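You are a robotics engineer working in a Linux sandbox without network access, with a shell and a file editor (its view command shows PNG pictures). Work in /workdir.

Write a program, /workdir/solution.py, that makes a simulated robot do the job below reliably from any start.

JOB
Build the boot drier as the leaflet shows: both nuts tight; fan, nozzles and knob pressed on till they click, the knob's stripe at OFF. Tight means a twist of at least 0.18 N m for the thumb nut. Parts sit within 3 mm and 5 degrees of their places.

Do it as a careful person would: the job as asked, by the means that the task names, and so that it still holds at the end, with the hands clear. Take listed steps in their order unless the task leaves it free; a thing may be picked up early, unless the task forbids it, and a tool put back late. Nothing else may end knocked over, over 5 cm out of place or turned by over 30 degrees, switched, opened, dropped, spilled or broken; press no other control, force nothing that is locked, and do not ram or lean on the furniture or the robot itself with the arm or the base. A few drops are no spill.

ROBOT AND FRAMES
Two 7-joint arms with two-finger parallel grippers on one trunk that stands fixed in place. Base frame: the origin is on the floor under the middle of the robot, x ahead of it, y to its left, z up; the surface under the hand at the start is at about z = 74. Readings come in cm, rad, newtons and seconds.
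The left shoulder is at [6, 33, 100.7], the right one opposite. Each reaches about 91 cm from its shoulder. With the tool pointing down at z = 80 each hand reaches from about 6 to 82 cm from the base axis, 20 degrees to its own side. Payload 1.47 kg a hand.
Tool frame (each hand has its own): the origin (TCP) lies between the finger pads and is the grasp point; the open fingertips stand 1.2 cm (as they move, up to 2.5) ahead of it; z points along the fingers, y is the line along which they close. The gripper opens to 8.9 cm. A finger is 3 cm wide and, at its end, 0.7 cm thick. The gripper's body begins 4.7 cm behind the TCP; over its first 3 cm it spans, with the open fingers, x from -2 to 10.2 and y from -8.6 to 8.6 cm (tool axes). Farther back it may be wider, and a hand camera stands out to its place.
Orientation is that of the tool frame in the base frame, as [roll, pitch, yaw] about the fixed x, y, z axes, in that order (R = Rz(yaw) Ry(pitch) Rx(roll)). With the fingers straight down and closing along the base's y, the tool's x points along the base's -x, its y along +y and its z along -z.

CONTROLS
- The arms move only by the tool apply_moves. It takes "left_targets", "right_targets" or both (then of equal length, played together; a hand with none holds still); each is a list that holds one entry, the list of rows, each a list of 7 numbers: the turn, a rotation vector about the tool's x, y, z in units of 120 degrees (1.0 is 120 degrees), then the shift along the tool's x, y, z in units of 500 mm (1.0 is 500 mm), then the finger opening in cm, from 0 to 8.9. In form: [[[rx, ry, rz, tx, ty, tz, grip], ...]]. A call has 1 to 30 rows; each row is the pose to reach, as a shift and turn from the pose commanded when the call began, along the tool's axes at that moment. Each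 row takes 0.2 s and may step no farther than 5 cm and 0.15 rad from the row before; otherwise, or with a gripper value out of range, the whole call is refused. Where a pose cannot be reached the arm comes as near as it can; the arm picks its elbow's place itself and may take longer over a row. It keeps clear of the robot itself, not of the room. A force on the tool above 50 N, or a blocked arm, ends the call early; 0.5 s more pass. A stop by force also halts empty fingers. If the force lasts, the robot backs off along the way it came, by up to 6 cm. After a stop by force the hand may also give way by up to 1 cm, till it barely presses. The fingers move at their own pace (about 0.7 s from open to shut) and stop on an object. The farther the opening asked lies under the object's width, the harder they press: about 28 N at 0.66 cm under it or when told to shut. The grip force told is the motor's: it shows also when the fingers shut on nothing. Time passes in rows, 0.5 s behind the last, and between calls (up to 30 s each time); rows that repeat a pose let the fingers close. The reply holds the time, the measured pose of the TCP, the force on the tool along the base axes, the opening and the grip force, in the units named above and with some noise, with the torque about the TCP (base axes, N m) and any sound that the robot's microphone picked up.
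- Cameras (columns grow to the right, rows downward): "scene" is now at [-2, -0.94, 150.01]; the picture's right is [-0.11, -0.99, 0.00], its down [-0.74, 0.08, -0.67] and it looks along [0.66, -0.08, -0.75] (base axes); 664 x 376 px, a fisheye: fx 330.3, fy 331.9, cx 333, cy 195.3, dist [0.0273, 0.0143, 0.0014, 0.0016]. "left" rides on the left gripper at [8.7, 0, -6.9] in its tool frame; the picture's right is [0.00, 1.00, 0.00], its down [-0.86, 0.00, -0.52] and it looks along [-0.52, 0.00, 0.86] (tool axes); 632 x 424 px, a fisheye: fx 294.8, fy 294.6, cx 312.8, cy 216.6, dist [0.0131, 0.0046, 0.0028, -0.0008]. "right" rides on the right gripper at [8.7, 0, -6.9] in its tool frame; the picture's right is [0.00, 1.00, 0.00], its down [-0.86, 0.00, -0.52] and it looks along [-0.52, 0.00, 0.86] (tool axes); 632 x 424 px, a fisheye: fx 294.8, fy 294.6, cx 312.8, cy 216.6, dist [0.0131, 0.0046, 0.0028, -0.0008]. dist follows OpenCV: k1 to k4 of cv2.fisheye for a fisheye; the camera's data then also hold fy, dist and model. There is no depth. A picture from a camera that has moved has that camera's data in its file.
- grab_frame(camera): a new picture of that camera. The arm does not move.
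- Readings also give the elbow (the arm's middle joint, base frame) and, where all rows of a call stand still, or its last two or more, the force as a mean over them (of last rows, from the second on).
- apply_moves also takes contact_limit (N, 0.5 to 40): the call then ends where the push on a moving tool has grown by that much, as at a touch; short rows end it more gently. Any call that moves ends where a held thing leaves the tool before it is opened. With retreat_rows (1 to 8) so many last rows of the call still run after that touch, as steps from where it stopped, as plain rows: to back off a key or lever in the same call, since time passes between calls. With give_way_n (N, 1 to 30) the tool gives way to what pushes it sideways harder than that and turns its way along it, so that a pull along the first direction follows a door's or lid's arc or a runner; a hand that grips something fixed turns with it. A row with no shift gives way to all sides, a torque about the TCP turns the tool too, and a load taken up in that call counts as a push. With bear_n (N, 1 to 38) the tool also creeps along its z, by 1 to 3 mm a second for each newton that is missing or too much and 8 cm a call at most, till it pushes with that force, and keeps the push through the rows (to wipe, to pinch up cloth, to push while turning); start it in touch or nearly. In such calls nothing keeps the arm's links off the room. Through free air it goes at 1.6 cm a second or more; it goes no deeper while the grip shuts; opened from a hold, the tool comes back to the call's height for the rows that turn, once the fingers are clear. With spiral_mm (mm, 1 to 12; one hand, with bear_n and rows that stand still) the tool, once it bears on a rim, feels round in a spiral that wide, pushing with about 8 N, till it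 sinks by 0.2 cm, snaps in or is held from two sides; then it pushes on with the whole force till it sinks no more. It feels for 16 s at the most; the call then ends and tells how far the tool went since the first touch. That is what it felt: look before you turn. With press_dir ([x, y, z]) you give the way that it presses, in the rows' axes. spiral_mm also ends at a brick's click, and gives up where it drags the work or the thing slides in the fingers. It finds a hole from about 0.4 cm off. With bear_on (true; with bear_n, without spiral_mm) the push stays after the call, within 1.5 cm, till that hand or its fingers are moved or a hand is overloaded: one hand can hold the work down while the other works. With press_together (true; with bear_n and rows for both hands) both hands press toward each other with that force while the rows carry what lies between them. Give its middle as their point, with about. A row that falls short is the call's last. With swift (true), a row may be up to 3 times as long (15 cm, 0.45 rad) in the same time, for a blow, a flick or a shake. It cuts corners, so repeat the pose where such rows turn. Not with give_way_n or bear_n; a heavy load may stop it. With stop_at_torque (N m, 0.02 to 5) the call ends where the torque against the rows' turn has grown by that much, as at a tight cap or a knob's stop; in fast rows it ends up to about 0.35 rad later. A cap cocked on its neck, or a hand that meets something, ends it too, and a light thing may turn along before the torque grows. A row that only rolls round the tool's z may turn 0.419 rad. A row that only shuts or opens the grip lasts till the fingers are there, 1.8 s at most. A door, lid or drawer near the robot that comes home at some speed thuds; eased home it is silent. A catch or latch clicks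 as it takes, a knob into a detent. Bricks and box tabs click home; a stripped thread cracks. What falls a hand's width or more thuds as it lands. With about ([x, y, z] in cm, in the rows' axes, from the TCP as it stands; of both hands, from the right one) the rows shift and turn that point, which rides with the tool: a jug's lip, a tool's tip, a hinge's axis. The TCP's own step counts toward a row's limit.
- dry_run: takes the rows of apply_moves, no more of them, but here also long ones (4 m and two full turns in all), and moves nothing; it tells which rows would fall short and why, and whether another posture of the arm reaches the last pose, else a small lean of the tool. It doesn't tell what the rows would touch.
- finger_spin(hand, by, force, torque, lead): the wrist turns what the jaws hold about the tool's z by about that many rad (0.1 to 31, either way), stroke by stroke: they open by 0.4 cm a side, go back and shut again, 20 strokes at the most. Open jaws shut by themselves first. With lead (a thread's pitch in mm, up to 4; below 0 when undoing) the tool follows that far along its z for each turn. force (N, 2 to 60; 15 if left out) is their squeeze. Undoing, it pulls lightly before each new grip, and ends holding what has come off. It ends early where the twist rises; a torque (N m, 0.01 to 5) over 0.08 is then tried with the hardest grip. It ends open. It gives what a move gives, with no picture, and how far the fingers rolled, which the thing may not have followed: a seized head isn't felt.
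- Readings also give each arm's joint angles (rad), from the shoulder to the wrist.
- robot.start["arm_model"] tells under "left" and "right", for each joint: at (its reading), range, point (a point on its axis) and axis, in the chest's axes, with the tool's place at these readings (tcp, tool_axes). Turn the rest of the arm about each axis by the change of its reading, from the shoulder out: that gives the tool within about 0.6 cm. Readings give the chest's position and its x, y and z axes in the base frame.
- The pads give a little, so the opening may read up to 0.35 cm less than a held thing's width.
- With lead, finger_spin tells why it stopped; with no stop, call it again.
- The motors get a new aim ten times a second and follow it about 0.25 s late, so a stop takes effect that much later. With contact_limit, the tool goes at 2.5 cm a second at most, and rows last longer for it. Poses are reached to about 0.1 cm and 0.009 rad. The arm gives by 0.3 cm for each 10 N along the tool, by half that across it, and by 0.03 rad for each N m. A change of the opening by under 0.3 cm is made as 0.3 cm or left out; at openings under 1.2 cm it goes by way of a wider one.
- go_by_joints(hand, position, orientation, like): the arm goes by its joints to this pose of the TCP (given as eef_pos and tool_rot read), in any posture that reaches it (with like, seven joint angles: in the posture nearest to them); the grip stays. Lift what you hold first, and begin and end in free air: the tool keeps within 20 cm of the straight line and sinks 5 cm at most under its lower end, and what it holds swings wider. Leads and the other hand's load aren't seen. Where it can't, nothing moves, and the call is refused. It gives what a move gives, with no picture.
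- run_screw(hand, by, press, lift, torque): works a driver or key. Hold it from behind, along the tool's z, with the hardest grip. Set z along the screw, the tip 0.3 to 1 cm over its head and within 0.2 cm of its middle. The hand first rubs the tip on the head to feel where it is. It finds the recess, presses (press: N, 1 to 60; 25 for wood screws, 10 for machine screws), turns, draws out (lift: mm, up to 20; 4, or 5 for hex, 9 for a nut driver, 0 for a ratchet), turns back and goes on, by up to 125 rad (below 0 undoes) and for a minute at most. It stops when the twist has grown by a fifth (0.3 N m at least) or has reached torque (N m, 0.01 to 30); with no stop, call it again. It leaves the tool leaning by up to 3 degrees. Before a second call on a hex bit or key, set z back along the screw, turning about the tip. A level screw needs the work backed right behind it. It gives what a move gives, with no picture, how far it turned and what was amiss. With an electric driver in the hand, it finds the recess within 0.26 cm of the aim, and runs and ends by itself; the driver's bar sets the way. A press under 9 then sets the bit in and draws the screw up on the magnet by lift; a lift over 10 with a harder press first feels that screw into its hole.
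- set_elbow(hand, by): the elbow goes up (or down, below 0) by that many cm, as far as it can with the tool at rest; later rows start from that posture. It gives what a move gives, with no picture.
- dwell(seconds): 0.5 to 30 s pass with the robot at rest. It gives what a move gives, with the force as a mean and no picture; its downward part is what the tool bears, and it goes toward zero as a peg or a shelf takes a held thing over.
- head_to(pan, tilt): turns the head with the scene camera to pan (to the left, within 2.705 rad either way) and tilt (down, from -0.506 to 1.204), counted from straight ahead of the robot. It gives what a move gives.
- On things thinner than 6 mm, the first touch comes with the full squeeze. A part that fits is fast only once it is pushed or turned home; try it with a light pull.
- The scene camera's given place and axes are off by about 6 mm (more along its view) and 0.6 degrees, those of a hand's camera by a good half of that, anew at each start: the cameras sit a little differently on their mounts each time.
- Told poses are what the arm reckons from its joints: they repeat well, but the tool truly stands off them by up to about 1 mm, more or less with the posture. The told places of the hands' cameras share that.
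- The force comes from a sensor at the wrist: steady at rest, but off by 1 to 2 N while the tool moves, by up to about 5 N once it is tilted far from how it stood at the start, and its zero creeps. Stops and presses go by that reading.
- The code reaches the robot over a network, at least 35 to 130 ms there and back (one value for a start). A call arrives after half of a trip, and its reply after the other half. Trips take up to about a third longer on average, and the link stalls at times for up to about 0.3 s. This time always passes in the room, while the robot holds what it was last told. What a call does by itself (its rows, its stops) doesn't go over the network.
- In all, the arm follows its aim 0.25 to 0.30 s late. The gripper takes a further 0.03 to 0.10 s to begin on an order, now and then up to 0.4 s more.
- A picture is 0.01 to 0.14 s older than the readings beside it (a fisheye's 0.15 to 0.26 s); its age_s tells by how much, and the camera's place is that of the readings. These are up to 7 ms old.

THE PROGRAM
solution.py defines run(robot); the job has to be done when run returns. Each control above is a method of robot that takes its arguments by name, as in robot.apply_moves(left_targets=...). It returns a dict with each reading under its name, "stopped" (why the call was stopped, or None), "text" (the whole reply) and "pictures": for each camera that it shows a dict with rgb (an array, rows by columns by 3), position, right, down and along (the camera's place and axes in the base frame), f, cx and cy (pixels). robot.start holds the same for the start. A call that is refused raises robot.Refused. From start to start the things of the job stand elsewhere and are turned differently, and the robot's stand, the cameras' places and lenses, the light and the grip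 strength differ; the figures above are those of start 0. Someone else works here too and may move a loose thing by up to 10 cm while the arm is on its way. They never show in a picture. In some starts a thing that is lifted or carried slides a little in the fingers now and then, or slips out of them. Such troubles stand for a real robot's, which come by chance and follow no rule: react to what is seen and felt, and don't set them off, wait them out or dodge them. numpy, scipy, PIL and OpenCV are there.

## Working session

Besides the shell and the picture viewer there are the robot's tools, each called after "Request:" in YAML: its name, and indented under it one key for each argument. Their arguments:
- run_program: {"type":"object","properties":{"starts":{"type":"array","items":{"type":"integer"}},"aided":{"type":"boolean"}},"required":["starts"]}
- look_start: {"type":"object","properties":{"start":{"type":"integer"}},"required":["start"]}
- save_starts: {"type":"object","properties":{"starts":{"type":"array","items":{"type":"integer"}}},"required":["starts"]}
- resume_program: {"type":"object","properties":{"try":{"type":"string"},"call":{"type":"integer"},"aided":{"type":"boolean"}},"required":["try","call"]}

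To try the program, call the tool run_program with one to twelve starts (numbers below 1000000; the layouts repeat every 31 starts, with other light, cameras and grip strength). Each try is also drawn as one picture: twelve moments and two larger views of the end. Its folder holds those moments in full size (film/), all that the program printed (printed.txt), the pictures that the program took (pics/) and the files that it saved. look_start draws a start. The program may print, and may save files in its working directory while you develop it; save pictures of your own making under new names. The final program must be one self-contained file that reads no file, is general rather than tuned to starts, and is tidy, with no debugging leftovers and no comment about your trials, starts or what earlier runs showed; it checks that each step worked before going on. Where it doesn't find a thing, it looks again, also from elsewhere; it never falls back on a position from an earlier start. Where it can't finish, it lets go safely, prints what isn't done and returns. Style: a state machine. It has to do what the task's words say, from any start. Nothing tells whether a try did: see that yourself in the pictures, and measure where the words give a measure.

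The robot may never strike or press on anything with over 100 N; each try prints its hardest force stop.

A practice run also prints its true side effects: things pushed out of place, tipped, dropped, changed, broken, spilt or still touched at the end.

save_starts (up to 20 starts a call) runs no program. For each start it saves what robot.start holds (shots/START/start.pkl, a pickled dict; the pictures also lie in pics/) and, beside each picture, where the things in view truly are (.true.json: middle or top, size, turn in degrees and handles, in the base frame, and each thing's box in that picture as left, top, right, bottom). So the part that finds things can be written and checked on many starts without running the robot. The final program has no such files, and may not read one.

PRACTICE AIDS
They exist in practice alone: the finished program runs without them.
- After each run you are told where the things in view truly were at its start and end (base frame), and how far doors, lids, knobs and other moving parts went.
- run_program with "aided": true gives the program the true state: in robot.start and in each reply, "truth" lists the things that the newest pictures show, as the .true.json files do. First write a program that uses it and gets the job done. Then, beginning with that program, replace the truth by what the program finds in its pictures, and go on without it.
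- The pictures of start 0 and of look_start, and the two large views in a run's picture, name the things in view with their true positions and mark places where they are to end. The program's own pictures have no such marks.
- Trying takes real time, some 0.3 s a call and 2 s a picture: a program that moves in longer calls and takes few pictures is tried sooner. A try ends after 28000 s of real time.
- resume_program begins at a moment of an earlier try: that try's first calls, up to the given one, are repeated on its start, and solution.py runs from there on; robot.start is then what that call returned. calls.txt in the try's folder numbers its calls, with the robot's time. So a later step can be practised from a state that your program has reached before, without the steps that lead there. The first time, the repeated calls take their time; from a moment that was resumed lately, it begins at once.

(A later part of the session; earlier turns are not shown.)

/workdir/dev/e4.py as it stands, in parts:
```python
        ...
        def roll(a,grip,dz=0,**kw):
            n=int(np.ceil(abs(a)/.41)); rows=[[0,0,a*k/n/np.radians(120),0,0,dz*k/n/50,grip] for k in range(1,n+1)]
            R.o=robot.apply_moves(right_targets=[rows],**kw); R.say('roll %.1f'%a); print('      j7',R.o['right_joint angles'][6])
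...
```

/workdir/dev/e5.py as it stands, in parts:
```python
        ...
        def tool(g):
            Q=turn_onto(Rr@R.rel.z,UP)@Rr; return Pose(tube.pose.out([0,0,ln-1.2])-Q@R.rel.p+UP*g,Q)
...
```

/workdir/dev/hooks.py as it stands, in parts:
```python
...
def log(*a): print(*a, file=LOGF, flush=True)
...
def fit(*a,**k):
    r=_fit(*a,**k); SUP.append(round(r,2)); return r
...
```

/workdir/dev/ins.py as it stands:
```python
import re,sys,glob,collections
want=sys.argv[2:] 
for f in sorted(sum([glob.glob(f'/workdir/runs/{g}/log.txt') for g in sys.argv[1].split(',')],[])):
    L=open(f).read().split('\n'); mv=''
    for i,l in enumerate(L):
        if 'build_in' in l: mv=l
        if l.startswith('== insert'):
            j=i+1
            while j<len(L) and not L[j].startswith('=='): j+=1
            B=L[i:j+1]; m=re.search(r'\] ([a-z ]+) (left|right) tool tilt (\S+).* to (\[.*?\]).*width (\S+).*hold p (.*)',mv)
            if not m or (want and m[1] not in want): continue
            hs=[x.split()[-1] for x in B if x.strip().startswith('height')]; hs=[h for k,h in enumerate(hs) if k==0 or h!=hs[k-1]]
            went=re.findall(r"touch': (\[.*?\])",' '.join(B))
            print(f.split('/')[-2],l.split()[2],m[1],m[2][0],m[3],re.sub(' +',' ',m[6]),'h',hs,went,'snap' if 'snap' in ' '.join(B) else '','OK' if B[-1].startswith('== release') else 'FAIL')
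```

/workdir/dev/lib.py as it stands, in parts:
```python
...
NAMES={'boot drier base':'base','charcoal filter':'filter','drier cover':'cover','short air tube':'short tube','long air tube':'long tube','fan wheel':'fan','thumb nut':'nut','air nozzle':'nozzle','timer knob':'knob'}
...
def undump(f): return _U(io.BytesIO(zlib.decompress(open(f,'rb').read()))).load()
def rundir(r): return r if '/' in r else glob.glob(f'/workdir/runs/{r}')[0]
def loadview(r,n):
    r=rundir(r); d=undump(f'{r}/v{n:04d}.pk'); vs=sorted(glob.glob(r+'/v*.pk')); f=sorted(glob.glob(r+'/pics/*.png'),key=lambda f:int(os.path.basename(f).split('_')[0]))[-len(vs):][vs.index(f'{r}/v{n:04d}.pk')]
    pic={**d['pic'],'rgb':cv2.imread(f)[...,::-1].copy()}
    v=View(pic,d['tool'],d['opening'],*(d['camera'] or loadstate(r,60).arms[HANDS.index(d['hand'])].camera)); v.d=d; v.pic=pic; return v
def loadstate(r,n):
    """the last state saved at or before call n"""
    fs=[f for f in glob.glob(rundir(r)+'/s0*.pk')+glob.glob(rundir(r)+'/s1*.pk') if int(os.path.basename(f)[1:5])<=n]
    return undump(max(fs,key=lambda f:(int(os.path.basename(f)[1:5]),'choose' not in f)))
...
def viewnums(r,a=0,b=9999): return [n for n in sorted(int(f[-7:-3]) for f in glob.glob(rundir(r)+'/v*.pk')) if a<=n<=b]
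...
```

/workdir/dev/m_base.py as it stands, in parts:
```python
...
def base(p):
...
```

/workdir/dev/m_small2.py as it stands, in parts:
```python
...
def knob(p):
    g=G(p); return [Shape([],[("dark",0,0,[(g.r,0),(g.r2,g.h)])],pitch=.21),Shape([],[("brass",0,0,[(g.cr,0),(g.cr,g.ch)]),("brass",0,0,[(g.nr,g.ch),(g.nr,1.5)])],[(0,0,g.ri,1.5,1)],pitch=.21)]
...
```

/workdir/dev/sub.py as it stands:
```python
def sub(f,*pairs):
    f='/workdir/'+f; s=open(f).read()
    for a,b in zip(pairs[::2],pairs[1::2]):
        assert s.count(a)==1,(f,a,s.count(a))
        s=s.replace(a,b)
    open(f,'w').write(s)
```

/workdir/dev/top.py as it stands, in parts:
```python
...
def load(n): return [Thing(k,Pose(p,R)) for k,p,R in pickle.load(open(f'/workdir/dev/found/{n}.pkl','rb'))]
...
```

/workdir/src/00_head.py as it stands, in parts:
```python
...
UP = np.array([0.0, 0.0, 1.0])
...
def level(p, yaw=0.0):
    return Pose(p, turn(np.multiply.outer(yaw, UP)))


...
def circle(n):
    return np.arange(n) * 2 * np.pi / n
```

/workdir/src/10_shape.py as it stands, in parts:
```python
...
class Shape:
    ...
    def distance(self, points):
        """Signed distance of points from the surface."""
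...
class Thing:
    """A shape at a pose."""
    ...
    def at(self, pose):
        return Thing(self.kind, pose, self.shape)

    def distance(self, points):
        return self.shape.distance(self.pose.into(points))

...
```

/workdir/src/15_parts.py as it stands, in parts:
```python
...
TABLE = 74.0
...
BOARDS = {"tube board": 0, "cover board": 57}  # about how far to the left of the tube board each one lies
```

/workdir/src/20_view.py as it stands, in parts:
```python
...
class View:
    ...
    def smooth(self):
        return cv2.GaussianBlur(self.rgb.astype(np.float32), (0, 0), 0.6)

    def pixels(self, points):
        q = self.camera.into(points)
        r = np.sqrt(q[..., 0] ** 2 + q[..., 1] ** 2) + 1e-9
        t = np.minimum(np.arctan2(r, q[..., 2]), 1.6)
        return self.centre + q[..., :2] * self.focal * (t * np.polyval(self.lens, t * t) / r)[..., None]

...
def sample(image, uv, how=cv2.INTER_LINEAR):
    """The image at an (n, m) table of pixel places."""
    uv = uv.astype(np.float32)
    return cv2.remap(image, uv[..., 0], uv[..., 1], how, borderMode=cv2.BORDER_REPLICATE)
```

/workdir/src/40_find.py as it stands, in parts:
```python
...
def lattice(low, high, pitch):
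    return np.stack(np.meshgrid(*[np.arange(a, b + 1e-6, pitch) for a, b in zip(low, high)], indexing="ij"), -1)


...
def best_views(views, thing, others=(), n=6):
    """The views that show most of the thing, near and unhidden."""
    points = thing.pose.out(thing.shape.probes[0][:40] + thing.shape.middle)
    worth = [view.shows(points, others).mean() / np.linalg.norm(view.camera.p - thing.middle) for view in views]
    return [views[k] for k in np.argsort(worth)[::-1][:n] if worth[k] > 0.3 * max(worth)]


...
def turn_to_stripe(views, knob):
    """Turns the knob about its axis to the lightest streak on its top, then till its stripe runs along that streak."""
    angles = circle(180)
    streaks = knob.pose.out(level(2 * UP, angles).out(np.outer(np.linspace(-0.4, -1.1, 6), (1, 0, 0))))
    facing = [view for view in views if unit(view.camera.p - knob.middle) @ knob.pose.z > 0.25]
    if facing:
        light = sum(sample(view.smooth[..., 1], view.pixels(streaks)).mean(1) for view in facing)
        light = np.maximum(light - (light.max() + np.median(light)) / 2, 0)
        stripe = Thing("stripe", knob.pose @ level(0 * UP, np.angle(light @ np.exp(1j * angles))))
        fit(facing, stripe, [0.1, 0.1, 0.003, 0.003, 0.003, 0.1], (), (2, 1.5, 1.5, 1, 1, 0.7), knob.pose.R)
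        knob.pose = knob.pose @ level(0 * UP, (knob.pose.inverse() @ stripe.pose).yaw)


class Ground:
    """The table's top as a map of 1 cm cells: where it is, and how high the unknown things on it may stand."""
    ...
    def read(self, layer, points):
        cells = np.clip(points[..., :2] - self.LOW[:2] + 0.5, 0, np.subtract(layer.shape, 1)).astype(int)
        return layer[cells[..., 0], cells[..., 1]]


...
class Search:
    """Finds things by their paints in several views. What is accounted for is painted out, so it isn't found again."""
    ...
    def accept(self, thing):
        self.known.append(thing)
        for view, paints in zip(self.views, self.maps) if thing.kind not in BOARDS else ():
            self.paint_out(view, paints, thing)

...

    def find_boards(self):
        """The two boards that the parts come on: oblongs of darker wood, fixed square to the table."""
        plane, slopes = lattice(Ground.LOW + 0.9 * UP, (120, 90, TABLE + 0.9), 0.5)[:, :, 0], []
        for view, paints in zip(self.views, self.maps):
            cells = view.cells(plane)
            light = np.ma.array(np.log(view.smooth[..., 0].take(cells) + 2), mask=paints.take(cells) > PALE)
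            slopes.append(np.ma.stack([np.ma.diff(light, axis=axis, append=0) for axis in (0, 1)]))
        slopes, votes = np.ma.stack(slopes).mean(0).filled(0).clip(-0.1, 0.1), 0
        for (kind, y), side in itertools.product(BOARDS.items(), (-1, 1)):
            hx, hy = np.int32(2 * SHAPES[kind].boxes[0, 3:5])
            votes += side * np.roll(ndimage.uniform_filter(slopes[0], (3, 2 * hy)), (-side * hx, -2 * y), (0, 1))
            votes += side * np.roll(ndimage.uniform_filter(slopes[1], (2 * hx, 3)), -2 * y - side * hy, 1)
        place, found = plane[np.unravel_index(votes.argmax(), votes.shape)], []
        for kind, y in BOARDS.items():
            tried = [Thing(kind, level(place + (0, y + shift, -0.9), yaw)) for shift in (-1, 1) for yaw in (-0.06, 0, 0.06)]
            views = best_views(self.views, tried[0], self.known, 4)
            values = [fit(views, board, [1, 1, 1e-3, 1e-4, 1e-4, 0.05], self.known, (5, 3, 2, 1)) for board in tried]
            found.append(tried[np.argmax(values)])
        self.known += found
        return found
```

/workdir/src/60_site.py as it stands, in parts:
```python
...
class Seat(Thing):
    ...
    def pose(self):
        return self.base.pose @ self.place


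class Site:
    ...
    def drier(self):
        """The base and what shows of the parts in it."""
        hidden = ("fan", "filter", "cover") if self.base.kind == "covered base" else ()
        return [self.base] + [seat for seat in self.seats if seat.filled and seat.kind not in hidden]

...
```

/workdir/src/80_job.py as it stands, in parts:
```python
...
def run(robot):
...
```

View /workdir/pics/a.png

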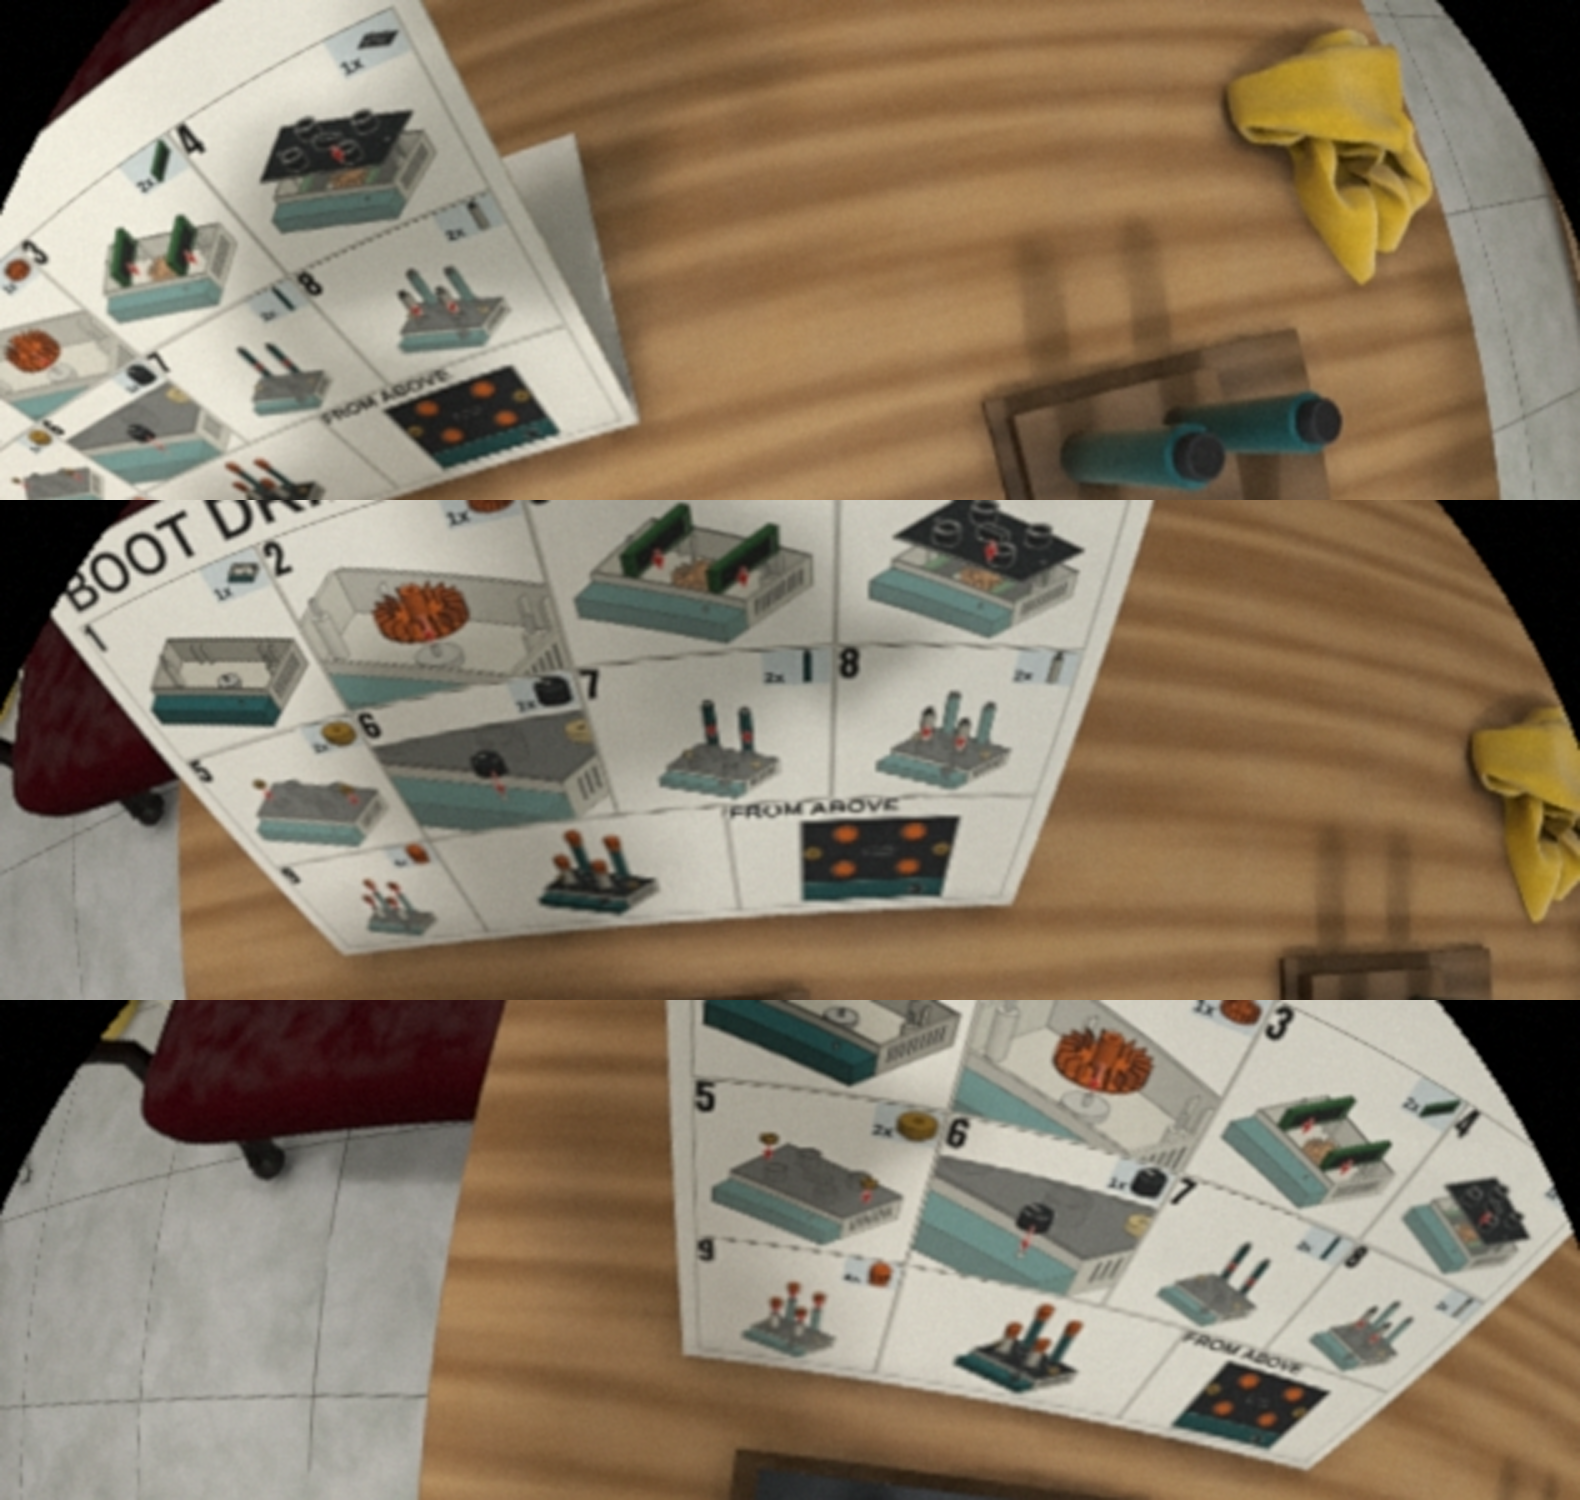

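```bash
cd /workdir && cat > /tmp/k.py <<'E'
exec(open('/workdir/dev/lib.py').read())
import subprocess
L=subprocess.run("python3 dev/ins.py '016_*,018_*,019_*' knob",shell=True,capture_output=True,text=True).stdout.strip().split('\n')
w=lambda a:(a+180)%360-180
for l in L:
    r,n=l.split()[0],int(l.split()[1][1:])
    job=loadstate(r,n); v=loadview(r,viewnums(r,0,n)[-1]); held=job.arm.load.at(v.tool@job.arm.load.pose)
    def ty(v,name): return next((t['yaw'] for t in v.d['truth'] if t['name']==name),np.nan)
    after=[undump(rundir(r)+f'/v{k:04d}.pk')['truth'] for k in viewnums(r,n)]
    rel=[w(next((t['yaw'] for t in T if t['name']=='timer knob'),np.nan)-next((t['yaw'] for t in T if t['name']=='boot drier base'),np.nan)) for T in after]
    rel=[x for x in rel if x==x]
    print(r,l.split()[4],'knob est-true %.1f base est-true %.1f | true rel before %.0f after'%(w(np.degrees(held.pose.yaw)-ty(v,'timer knob')),w(np.degrees(job.site.base.pose.yaw)-ty(v,'boot drier base')),w(ty(v,'timer knob')-ty(v,'boot drier base'))),rel[:1],'mean %.1f'%np.mean(rel),l.split(' h ')[1])
E
python3 /tmp/k.py
```

```text
016_start12 0/0 knob est-true -2.0 base est-true 0.2 | true rel before 2 after [2.0] mean 2.0 ['0.89'] ['[-0.03, -0.01, -0.74]'] snap OK
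016_start17 0/0 knob est-true 4.3 base est-true 0.2 | true rel before -3 after [-4.0] mean -4.0 ['0.18'] [] snap OK
016_start2 15/15 knob est-true -1.2 base est-true 0.0 | true rel before 1 after [1.0] mean 1.0 ['0.22'] [] snap OK
016_start5 0/0 knob est-true 3.5 base est-true 0.2 | true rel before -3 after [-3.0] mean -3.0 ['0.85'] ['[-0.18, 0.01, -0.86]'] snap OK
016_start9 0/0 knob est-true 4.2 base est-true -0.1 | true rel before -3 after [-5.0] mean -5.0 ['0.75'] ['[-0.14, -0.09, -0.11]'] snap OK
018_start0 0/0 knob est-true 0.7 base est-true -0.6 | true rel before -1 after [0.0] mean 0.0 ['0.20'] [] snap OK
018_start19 0/0 knob est-true 0.4 base est-true -0.1 | true rel before 0 after [0.0] mean 0.0 ['1.00'] ['[-0.26, -0.1, -0.85]'] snap OK
018_start20 0/0 knob est-true 0.3 base est-true 0.2 | true rel before 0 after [0.0] mean 0.0 ['0.22'] [] snap OK
018_start27 0/0 knob est-true -1.3 base est-true -0.3 | true rel before 1 after [1.0] mean 1.0 ['0.21'] [] snap OK
018_start29 15/15 knob est-true 0.7 base est-true -0.4 | true rel before -1 after [-1.0] mean -1.0 ['0.81'] ['[-0.12, -0.13, -0.83]'] snap OK
018_start3 0/0 knob est-true 0.3 base est-true -0.8 | true rel before -1 after [-1.0] mean -1.0 ['0.18'] [] snap OK
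018_start7 0/0 knob est-true 1.0 base est-true 0.1 | true rel before -1 after [-1.0] mean -1.0 ['0.83'] ['[-0.14, -0.15, -0.12]'] snap OK
019_start10 0/0 knob est-true 1.1 base est-true -0.6 | true rel before -2 after [-1.0] mean -1.0 ['0.86'] ['[-0.24, -0.06, -0.85]'] snap OK
019_start11 0/0 knob est-true 0.2 base est-true -0.7 | true rel before -1 after [-3.0] mean -3.0 ['0.89'] ['[-0.15, -0.04, -0.13]'] snap OK
019_start13 15/15 knob est-true 0.5 base est-true 0.4 | true rel before -22 after [0.0] mean -0.6 ['0.77'] ['[-0.13, -0.04, -0.79]'] snap OK
019_start14 0/0 knob est-true -0.2 base est-true -0.2 | true rel before 0 after [-1.0] mean -1.0 ['0.88'] ['[-0.28, -0.05, -0.85]'] snap OK
019_start15 15/15 knob est-true -0.6 base est-true 0.5 | true rel before 1 after [3.0] mean 3.0 ['0.97'] ['[-0.18, -0.07, -0.88]'] snap OK
019_start16 0/0 knob est-true -0.9 base est-true 0.4 | true rel before 1 after [1.0] mean 1.0 ['1.01'] ['[-0.22, 0.1, -0.86]'] snap OK
019_start18 0/0 knob est-true 0.4 base est-true 0.3 | true rel before 0 after [0.0] mean 0.0 ['0.83'] ['[-0.11, 0.09, -0.11]'] snap OK
019_start28 15/15 knob est-true -0.6 base est-true -0.3 | true rel before 19 after [-1.0] mean -1.0 ['0.16'] [] snap OK
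019_start3 0/0 knob est-true 0.2 base est-true -0.8 | true rel before -1 after [-2.0] mean -2.0 ['0.78'] ['[-0.12, -0.1, -0.11]'] snap OK
019_start4 0/0 knob est-true -0.0 base est-true 0.5 | true rel before 2 after [0.0] mean 0.0 ['0.88'] ['[-0.04, -0.09, -0.74]'] snap OK
019_start6 15/15 knob est-true 0.8 base est-true -0.2 | true rel before -2 after [-2.0] mean -2.0 ['0.69'] ['[-0.2, -0.08, -0.14]'] snap OK
019_start8 0/0 knob est-true 0.5 base est-true -0.0 | true rel before 0 after [0.0] mean 0.0 ['0.84'] ['[-0.07, -0.06, -0.73]'] snap OK
```

```bash
cd /workdir && python3 dev/ins.py '016_*,018_*,019_*' filter | cut -c1-210 | sed "s/'//g"
```

```text
016_start1 #75 filter l 0/0 [-0. -3.5 5.3] h [0.01] []  OK
016_start1 #153 filter l 60/30 [-0. -0.9 5.06] h [0.06] []  OK
016_start12 #73 filter l 30/30 [0. 0.9 5.06] h [0.00] []  OK
016_start12 #90 filter l 30/30 [0. 0.9 5.06] h [-0.00] []  OK
016_start17 #73 filter l 0/0 [-0. 3.5 5.3] h [0.06] []  OK
016_start17 #88 filter l 15/15 [0. 3.97 5.24] h [0.68, 0.02] [[-0.81, 0.15, -0.29]]  OK
016_start2 #73 filter l 0/0 [-0. -3.5 5.3] h [0.03] []  OK
016_start2 #89 filter l 0/0 [-0. -3.5 5.3] h [0.18] []  OK
016_start5 #76 filter l 0/0 [-0. -3.5 5.3] h [0.01] []  OK
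016_start5 #91 filter l 0/0 [-0. -3.5 5.3] h [0.07] []  OK
016_start9 #73 filter l 0/0 [-0. -3.5 5.3] h [0.08] []  OK
016_start9 #89 filter l 30/30 [0. 0.9 5.06] h [0.09] []  OK
018_start0 #118 filter l 0/0 [-0. -3.5 5.3] h [0.12] []  OK
018_start0 #157 filter l 60/30 [-0. -0.9 5.06] h [0.11] []  OK
018_start15 #151 filter l 0/0 [-0. -3.5 5.3] h [0.14] []  OK
018_start18 #162 filter l 0/0 [-0. 3.5 5.3] h [0.10] []  OK
018_start19 #119 filter l 0/0 [-0. 3.5 5.3] h [0.04] []  OK
018_start19 #134 filter l 0/0 [-0. -3.5 5.3] h [0.13] []  OK
018_start20 #126 filter l 0/0 [-0. -3.5 5.3] h [0.06] []  OK
018_start20 #141 filter l 7/0 [-0. -3.5 5.3] h [0.01] []  OK
018_start27 #89 filter l 0/0 [-0. -3.5 5.3] h [0.11] []  OK
018_start27 #128 filter l 60/30 [-0. -0.9 5.06] h [4.54, 3.16, 2.53, -0.07] [[0.16, -0.31, -1.35], [-0.25, 0.46, -0.66], [-0.1, -0.01, -2.22]]  OK
018_start29 #97 filter l 0/0 [-0. -3.5 5.3] h [0.03] []  OK
018_start29 #112 filter l 0/0 [-0. 3.5 5.3] h [0.01] []  OK
018_start3 #94 filter l 0/0 [-0. -3.5 5.3] h [0.04] []  OK
018_start3 #131 filter l 45/45 [0. 1.27 4.77] h [-0.11] []  OK
018_start7 #89 filter l 0/0 [-0. -3.5 5.3] h [0.04] []  OK
018_start7 #104 filter l 0/0 [-0. 3.5 5.3] h [0.05] []  OK
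018_start8 #122 filter l 0/0 [-0. -3.5 5.3] h [4.49, -0.04] [[-0.19, 0.15, -4.63]]  OK
019_start10 #88 filter l 0/0 [-0. -3.5 5.3] h [0.07] []  OK
019_start10 #104 filter l 30/30 [0. 0.9 5.06] h [-0.01] []  OK
019_start11 #94 filter l 0/0 [-0. -3.5 5.3] h [0.12] []  OK
019_start11 #109 filter l 0/0 [-0. -3.5 5.3] h [0.10] []  OK
019_start13 #93 filter l 0/0 [-0. -3.5 5.3] h [0.08] []  OK
019_start13 #108 filter l 15/15 [0. 3.97 5.24] h [0.05] []  OK
019_start14 #75 filter l 0/0 [-0. -3.5 5.3] h [0.07] []  OK
019_start14 #90 filter l 0/0 [-0. -3.5 5.3] h [0.11] []  OK
019_start15 #83 filter l 0/0 [-0. -3.5 5.3] h [0.11] []  OK
019_start15 #162 filter l 45/45 [0. 1.27 4.77] h [-0.04] []  OK
019_start16 #137 filter l 0/0 [-0. 3.5 5.3] h [0.03] []  OK
019_start16 #173 filter l 45/45 [0. 1.27 4.77] h [0.24] []  OK
019_start18 #76 filter l 0/0 [-0. 3.5 5.3] h [0.10] []  OK
019_start18 #117 filter l 60/30 [-0. -0.9 5.06] h [4.56, 3.49, 2.26, 2.39] [[0.18, 0.04, -0.97], [0.18, 0.09, -1.19], [-1.08, -0.73, 0.15]]  FAIL
019_start18 #129 filter l 60/30 [-0. -0.9 5.06] h [4.61, 3.14, 2.23, 2.39] [[0.01, 0.14, -1.3], [0.33, -0.06, -0.84], [-1.04, -0.13, 0.16]]  FAIL
019_start18 #212 filter l 0/0 [-0. 3.5 5.3] h [3.97, 1.52, 1.53] [[-0.08, 0.08, -2.94], [0.05, -0.11, 0.02]]  FAIL
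019_start18 #223 filter l 0/0 [-0. 3.5 5.3] h [4.97, 4.91] [[0.1, 0.03, -0.03]]  FAIL
019_start18 #235 filter l 0/0 [-0. 3.5 5.3] h [4.95, 4.23, 2.92, 2.41, 2.43] [[0.55, -0.17, -0.84], [-0.07, -0.02, -1.79], [0.12, 0.15, -0.7], [-0.07, -0.01, 0.01]]  FAIL
019_start18 #418 filter l 60/30 [-0. -0.9 5.06] h [0.08] []  OK
019_start28 #74 filter l 0/0 [-0. -3.5 5.3] h [-0.05] []  OK
019_start28 #112 filter l 45/45 [0. 1.27 4.77] h [4.25, 2.86, 0.91, -0.44] [[0.27, -0.15, -1.36], [-0.43, 0.19, -1.93], [-0.02, 0.01, -0.66]]  OK
019_start3 #97 filter l 0/0 [-0. -3.5 5.3] h [0.20] []  OK
019_start3 #134 filter l 45/45 [0. 1.27 4.77] h [-0.05] []  OK
019_start4 #76 filter l 0/0 [-0. -3.5 5.3] h [0.07] []  OK
019_start4 #91 filter l 7/0 [-0. -3.5 5.3] h [0.00] []  OK
019_start6 #174 filter l 0/0 [-0. -3.5 5.3] h [0.04] []  OK
019_start6 #189 filter l 0/0 [-0. 3.5 5.3] h [0.12] []  OK
019_start8 #97 filter l 0/0 [-0. -3.5 5.3] h [-0.08] []  OK
019_start8 #137 filter l 60/30 [-0. -0.9 5.06] h [4.51, 3.54, 3.21, 2.80, 2.40, 2.03, 2.04] [[-1.0, 0.34, -0.92], [0.29, 0.1, -0.34], [0.11, 0.17, -0.43], [0.06, -0.01, -0.44], [0.23, 0.1
019_start8 #210 filter l 60/30 [-0. -0.9 5.06] h [0.11] []  OK
```

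```bash
cd /workdir && cat > dev/moves.py <<'E'
exec(open('/workdir/dev/lib.py').read())
for r in sorted(sum([glob.glob(f'/workdir/runs/{g}') for g in sys.argv[1].split(',')],[])):
    last={}
    for n in viewnums(r):
        for t in undump(f'{r}/v{n:04d}.pk')['truth'] or []:
            if t['name'] in ('cover board','tube board','drier leaflet','boot drier base') or t['name'] not in NAMES:
                c=np.array(t['centre']); o=last.get(t['name'])
                if o and (np.linalg.norm(c-o[1])>.35 or abs(t['yaw']-o[2])>1.5): print(r.split('/')[-1],t['name'],'calls',o[0],n,c-o[1],t['yaw']-o[2])
                last[t['name']]=(n,c,t['yaw'])
E
python3 dev/moves.py '019_*,018_*,016_*' | cut -c1-100
```

```text
016_start17 boot drier base calls 87 95 [-0.5  0.1  0. ] -3.0
016_start2 boot drier base calls 138 146 [-0.3 -0.3  0. ] 1.0Traceback (most recent call last):
  File "/workdir/dev/moves.py", line 9, in <module>
    last[t['name']]=(n,c,t['yaw'])
                         ~^^^^^^^
KeyError: 'yaw'
```

```bash
cd /workdir && sed -i "s/c=np.array(t\['centre'\]); o/t.setdefault('yaw',0); c=np.array(t.get('centre',t.get('top'))); o/" dev/moves.py && python3 dev/moves.py '019_*,018_*,016_*' | cut -c1-100
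```

```text
016_start17 boot drier base calls 87 95 [-0.5  0.1  0. ] -3.0
016_start2 boot drier base calls 138 146 [-0.3 -0.3  0. ] 1.0
018_start15 boot drier base calls 30 38 [-3.3  1.3  0. ] 6.0
018_start20 boot drier base calls 49 57 [-3.1  1.2  0. ] 6.0
019_start13 boot drier base calls 424 434 [1.4 2.2 0.3] 12.0
019_start15 boot drier base calls 30 40 [-3.6  1.2  0. ] 6.0
019_start16 boot drier base calls 82 92 [-0.1 -0.4  0. ] -1.0
```

```bash
cd /workdir && cat > /tmp/a.py <<'E'
exec(open('/workdir/dev/lib.py').read())
for r in ('019_start3','019_start14'):
    last=None
    for n in viewnums(r):
        for t in undump(f'{rundir(r)}/v{n:04d}.pk')['truth'] or []:
            if t['name']=='cover board':
                s={k:v for k,v in t.items() if 'box' not in k}
                if s!=last: print(r,n,s)
                last=s
    j=loadstate(r,999); print([(b.pose.p,np.degrees(b.pose.yaw)) for b in j.site.boards])
E
python3 /tmp/a.py; cat runs/019_start3/printed.txt | tail -5 | cut -c1-300
```

```text
[(array([ 55.19, -30.84,  74.  ]), np.float64(-0.38101845692533226)), (array([55.64, 28.6 , 74.  ]), np.float64(-6.090116948491463))]
[(array([ 52.39, -26.01,  74.  ]), np.float64(-0.020222703728975455)), (array([52.16, 31.21, 74.  ]), np.float64(-5.019203722980046))]
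The boot drier is built.
sim 1238s calls 476 cpu 234 wall 3608 rss 216MB
```

```bash
cd /workdir && cat > /tmp/a.py <<'E'
exec(open('/workdir/dev/lib.py').read())
for r in sorted(glob.glob('/workdir/runs/019_*')):
    out=[]
    for f in sorted(glob.glob(r+'/s0*_choose.pk')):
        j=undump(f); s=' '.join('%.1f,%.1f,%.0f'%(*b.pose.p[:2],np.degrees(b.pose.yaw)) for b in j.site.boards)
        if s and (not out or out[-1][1]!=s): out.append((os.path.basename(f)[1:5],s))
    print(r[-10:],out[0],out[-1])
T=undump(rundir('019_start3')+'/v%04d.pk'%viewnums('019_start3')[3])['truth']; print([t['name'] for t in T])
print([t for t in pickle.load(open('/workdir/shots/3/all.pkl','rb')) if 'board' in t['name']])
E
python3 /tmp/a.py
```

```text
19_start10 ('0026', '47.5,-30.8,0 47.4,26.3,-0') ('0458', '47.4,-30.8,-0 47.5,26.3,-0')
19_start11 ('0026', '52.6,-25.6,-0 52.7,31.1,-0') ('0544', '52.6,-25.7,-0 52.7,31.2,-0')
19_start13 ('0026', '52.6,-35.8,0 52.5,21.1,-0') ('0622', '52.5,-35.8,-0 52.5,21.2,-0')
19_start14 ('0026', '52.3,-25.8,0 52.0,31.3,-5') ('0460', '52.4,-26.0,-0 52.2,31.2,-5')
19_start15 ('0026', '67.8,-20.7,-0 67.7,36.0,0') ('0632', '67.8,-20.8,0 67.7,36.2,0')
19_start16 ('0026', '57.6,-35.8,-0 57.5,21.0,-0') ('0624', '57.6,-35.9,0 57.5,21.1,-0')
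19_start18 ('0026', '62.5,-36.0,0 62.8,21.0,-0') ('0550', '62.5,-36.0,0 62.9,21.1,-0')
19_start28 ('0026', '57.3,-20.9,-0 57.6,36.0,-0') ('0648', '57.3,-20.9,0 57.6,36.0,-0')
019_start3 ('0026', '52.6,-30.9,-0 53.0,28.0,-1') ('0475', '55.2,-30.8,-0 55.6,28.6,-6')
019_start4 ('0026', '52.5,-20.8,0 52.4,36.0,-0') ('0579', '52.5,-20.9,-0 52.4,36.0,-0')
019_start6 ('0026', '62.5,-25.8,0 62.1,30.1,1') ('0601', '62.6,-25.8,-0 62.0,30.1,1')
019_start8 ('0026', '52.6,-25.8,-0 52.5,30.9,0') ('0544', '52.5,-25.9,0 52.6,31.0,0')
['boot drier base', 'charcoal filter', 'charcoal filter', 'drier cover', 'short air tube', 'long air tube', 'short air tube', 'long air tube', 'fan wheel', 'thumb nut', 'thumb nut', 'air nozzle', 'air nozzle', 'air nozzle', 'air nozzle', 'timer knob']
[]
```

View /workdir/runs/019_start3/film.png

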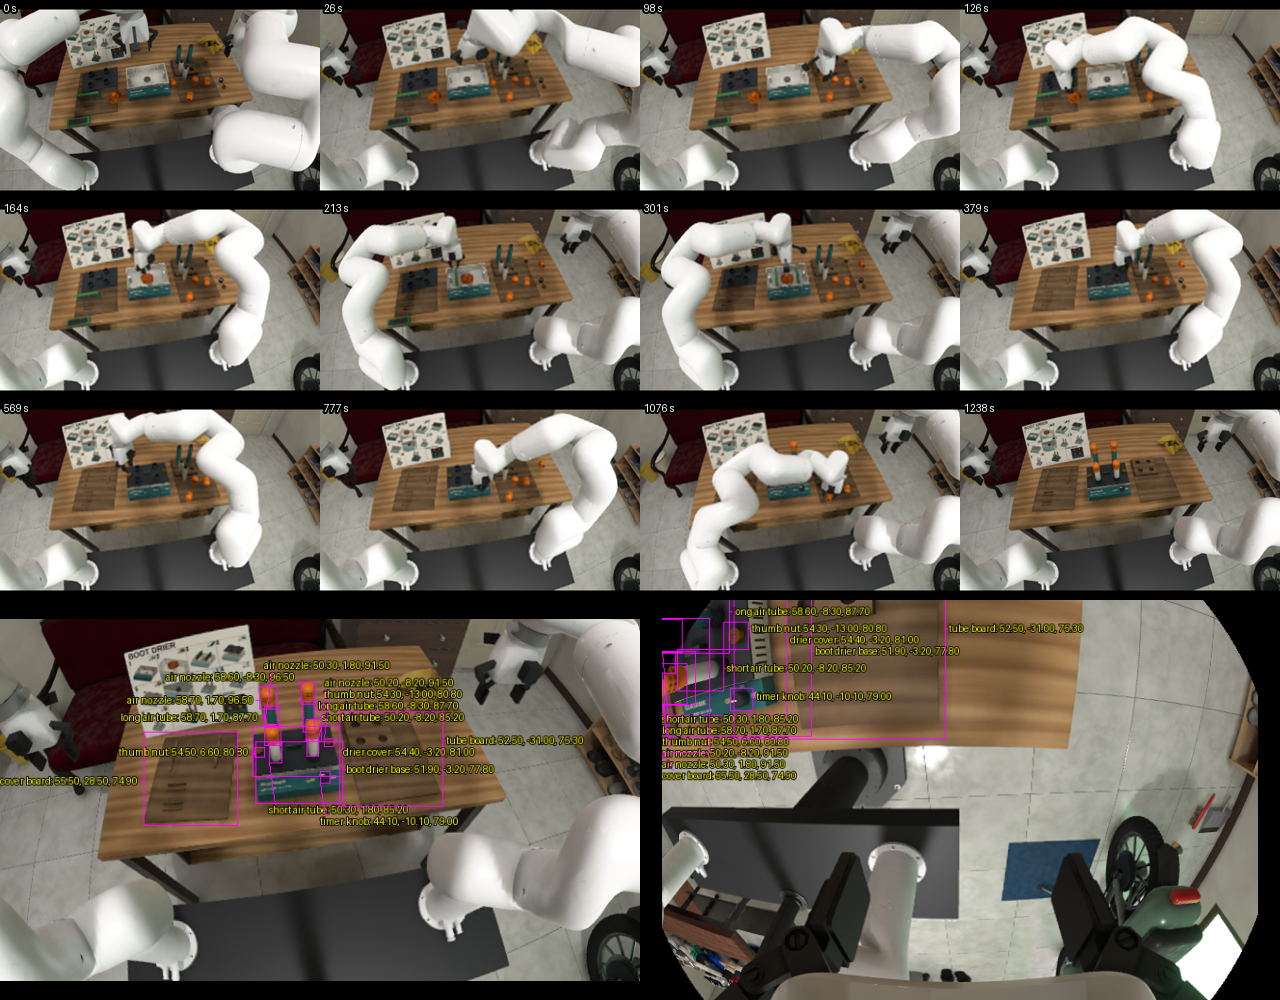

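```bash
cd /workdir && cat dev/sub.py && cp -r src /tmp/src_019 && python3 - <<'E'
exec(open('dev/sub.py').read())
s=open('src/40_find.py').read()
i=s.index('    def find_boards(self):')
s=s[:i]+'''    def find_boards(self):
        """The two boards that the parts come on: oblongs of darker wood, about square to the table."""
        plane, slopes = lattice(Ground.LOW + 0.9 * UP, (120, 90, TABLE + 0.9), 0.5)[:, :, 0], []
        for view, paints in zip(self.views, self.maps):
            cells = view.cells(plane)
            light = np.ma.array(np.log(view.smooth[..., 0].take(cells) + 2), mask=paints.take(cells) > PALE)
            slopes.append(np.ma.stack([np.ma.diff(light, axis=axis, append=0) for axis in (0, 1)]))
        slopes = np.ma.stack(slopes).mean(0).filled(0).clip(-0.1, 0.1)
        dip = ndimage.gaussian_filter(sum(np.diff(slopes[axis], axis=axis, prepend=0) for axis in (0, 1)), 1)
        yaws, patch, votes = np.linspace(-0.2, 0.2, 11), lattice((-21, -21, 0.5), (21, 21, 0.5), 0.5)[:, :, 0], []
        for kind in BOARDS:
            masks = [np.float64(Thing(kind, level(0 * UP, yaw)).distance(patch) < 0) for yaw in yaws]
            votes.append(np.stack([cv2.filter2D(dip, -1, mask) for mask in masks], -1))
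        pairs = votes[0].max(2) + np.roll(ndimage.maximum_filter(votes[1].max(2), 21), -2 * BOARDS["cover board"], 1)
        first, found = plane[np.unravel_index(pairs.argmax(), pairs.shape)], []
        for (kind, y), own in zip(BOARDS.items(), votes):
            own[np.abs(plane - first - (0, y, 0)).max(2) > (5 if y else 0.1)] = -np.inf
            *cell, k = np.unravel_index(own.argmax(), own.shape)
            found.append(Thing(kind, level(plane[tuple(cell)] - 0.9 * UP, yaws[k])))
            views = best_views(self.views, found[-1], self.known, 4)
            fit(views, found[-1], [1, 1, 1e-3, 1e-4, 1e-4, 0.05], self.known, (5, 3, 2, 1))
        self.known += found
        return found
'''
open('src/40_find.py','w').write(s)
sub('src/40_find.py','''    angles = circle(180)
    streaks = knob.pose.out(level(2 * UP, angles).out(np.outer(np.linspace(-0.4, -1.1, 6), (1, 0, 0))))
''','''    angles, lanes = circle(180), lattice((-1.0, -0.4, 2), (-0.2, 0.4, 2), 0.4).reshape(-1, 3)
    streaks = knob.pose.out(level(0 * UP, angles).out(lanes))
''','''        light = sum(sample(view.smooth[..., 1], view.pixels(streaks)).mean(1) for view in facing)
        light = np.maximum(light - (light.max() + np.median(light)) / 2, 0)
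        stripe = Thing("stripe", knob.pose @ level(0 * UP, np.angle(light @ np.exp(1j * angles))))
''','''        light = sum(sample(np.log(view.smooth[..., 1] + 10), view.pixels(streaks)) for view in facing)
        ridge = ndimage.gaussian_filter1d(light @ np.where(lanes[:, 1] ** 2 < 0.01, 2, -1), 3, mode="wrap")
        stripe = Thing("stripe", knob.pose @ level(0 * UP, angles[ridge.argmax()]))
''','''"""Turns the knob about its axis to the lightest streak on its top, then till its stripe runs along that streak."""''','''"""Turns the knob about its axis till its stripe runs along the thin light streak on its top."""''')
E
cat > /tmp/b.py <<'E'
exec(open('/workdir/dev/lib.py').read())
for r in sorted(glob.glob('/workdir/runs/019_*')+glob.glob('/workdir/runs/018_*')+glob.glob('/workdir/runs/016_*'))[int(sys.argv[1])::2]:
    ns=viewnums(r); out=[]
    for at in (26,999):
        j=loadstate(r,at) if at>100 else undump(sorted(glob.glob(r+'/s002*_choose.pk'))[0])
        V=[loadview(r,n) for n in (ns[:12] if at<100 else ns[-12:])]
        if not all(v.tool.p[2]>103 for v in V): continue
        s=Search(V)
        for t in j.site.drier()+j.site.loose: s.accept(t)
        out.append(' '.join('%.1f,%.1f,%.0f'%(*b.pose.p[:2],np.degrees(b.pose.yaw)) for b in s.find_boards()))
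    print(r[-11:],out,flush=True)
E
(python3 /tmp/b.py 0 & python3 /tmp/b.py 1; wait) 2>&1 | sort
```

```text
def sub(f,*pairs):
    f='/workdir/'+f; s=open(f).read()
    for a,b in zip(pairs[::2],pairs[1::2]):
        assert s.count(a)==1,(f,a,s.count(a))
        s=s.replace(a,b)
    open(f,'w').write(s)
/016_start1 ['57.5,-30.8,-0 57.7,26.4,5']
/016_start2 ['52.7,-15.9,-0 52.3,42.3,-4', '52.7,-15.9,0 52.4,42.3,-4']
/016_start5 ['57.4,-25.8,0 57.7,31.0,0']
/016_start9 ['52.6,-26.0,0 52.6,31.0,-0']
/018_start0 ['57.4,-30.9,-0 57.6,26.1,0']
/018_start3 ['52.6,-30.9,-0 53.0,28.0,-1']
/018_start7 ['52.3,-25.9,0 52.5,31.2,-0']
/018_start8 ['52.5,-25.9,-0 52.4,30.8,0', '52.6,-25.9,0 52.4,30.9,0']
/019_start3 ['52.6,-30.9,-0 53.0,28.0,-1', '52.5,-30.9,-0 55.6,28.6,-6']
/019_start4 ['52.4,-20.9,0 52.4,36.0,0', '52.5,-20.9,-0 52.4,36.0,-0']
/019_start6 ['62.5,-25.8,0 62.1,30.1,1', '62.6,-25.8,-0 62.0,30.2,1']
/019_start8 ['52.5,-25.9,-0 52.4,30.9,0', '52.5,-25.9,0 52.7,31.0,0']
016_start12 ['47.6,-20.9,0 47.2,35.9,2']
016_start17 ['62.5,-36.0,0 62.6,21.0,0']
018_start15 ['67.7,-20.6,-0 67.7,36.0,0']
018_start18 ['62.4,-36.0,0 62.9,21.1,-0', '62.4,-36.0,0 62.8,21.0,-0']
018_start19 ['62.9,-20.7,0 62.7,35.8,0']
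018_start20 ['62.3,-31.1,0 62.7,31.0,0']
018_start27 ['62.3,-25.8,0 63.1,32.6,5']
018_start29 ['62.7,-25.7,0 62.6,31.1,0']
019_start10 ['47.5,-30.8,0 47.3,31.7,1', '47.4,-30.8,-0 47.4,26.2,-0']
019_start11 ['52.6,-25.5,-0 52.7,31.1,-0', '52.6,-25.7,-0 52.7,31.2,-0']
019_start13 ['52.5,-35.8,0 52.5,21.1,-0']
019_start14 ['52.3,-25.9,0 52.1,31.2,-5', '52.4,-26.0,-0 52.1,31.2,-5']
019_start15 ['67.7,-20.6,0 67.6,36.0,0', '67.8,-20.8,0 67.7,36.2,0']
019_start16 ['57.6,-35.8,0 57.5,21.0,-0', '57.6,-35.9,0 57.6,21.1,-0']
019_start18 ['62.5,-36.0,0 62.9,21.0,-0']
019_start28 ['57.3,-20.9,-0 57.6,36.0,-0', '57.3,-20.9,0 57.6,35.9,-0']
```

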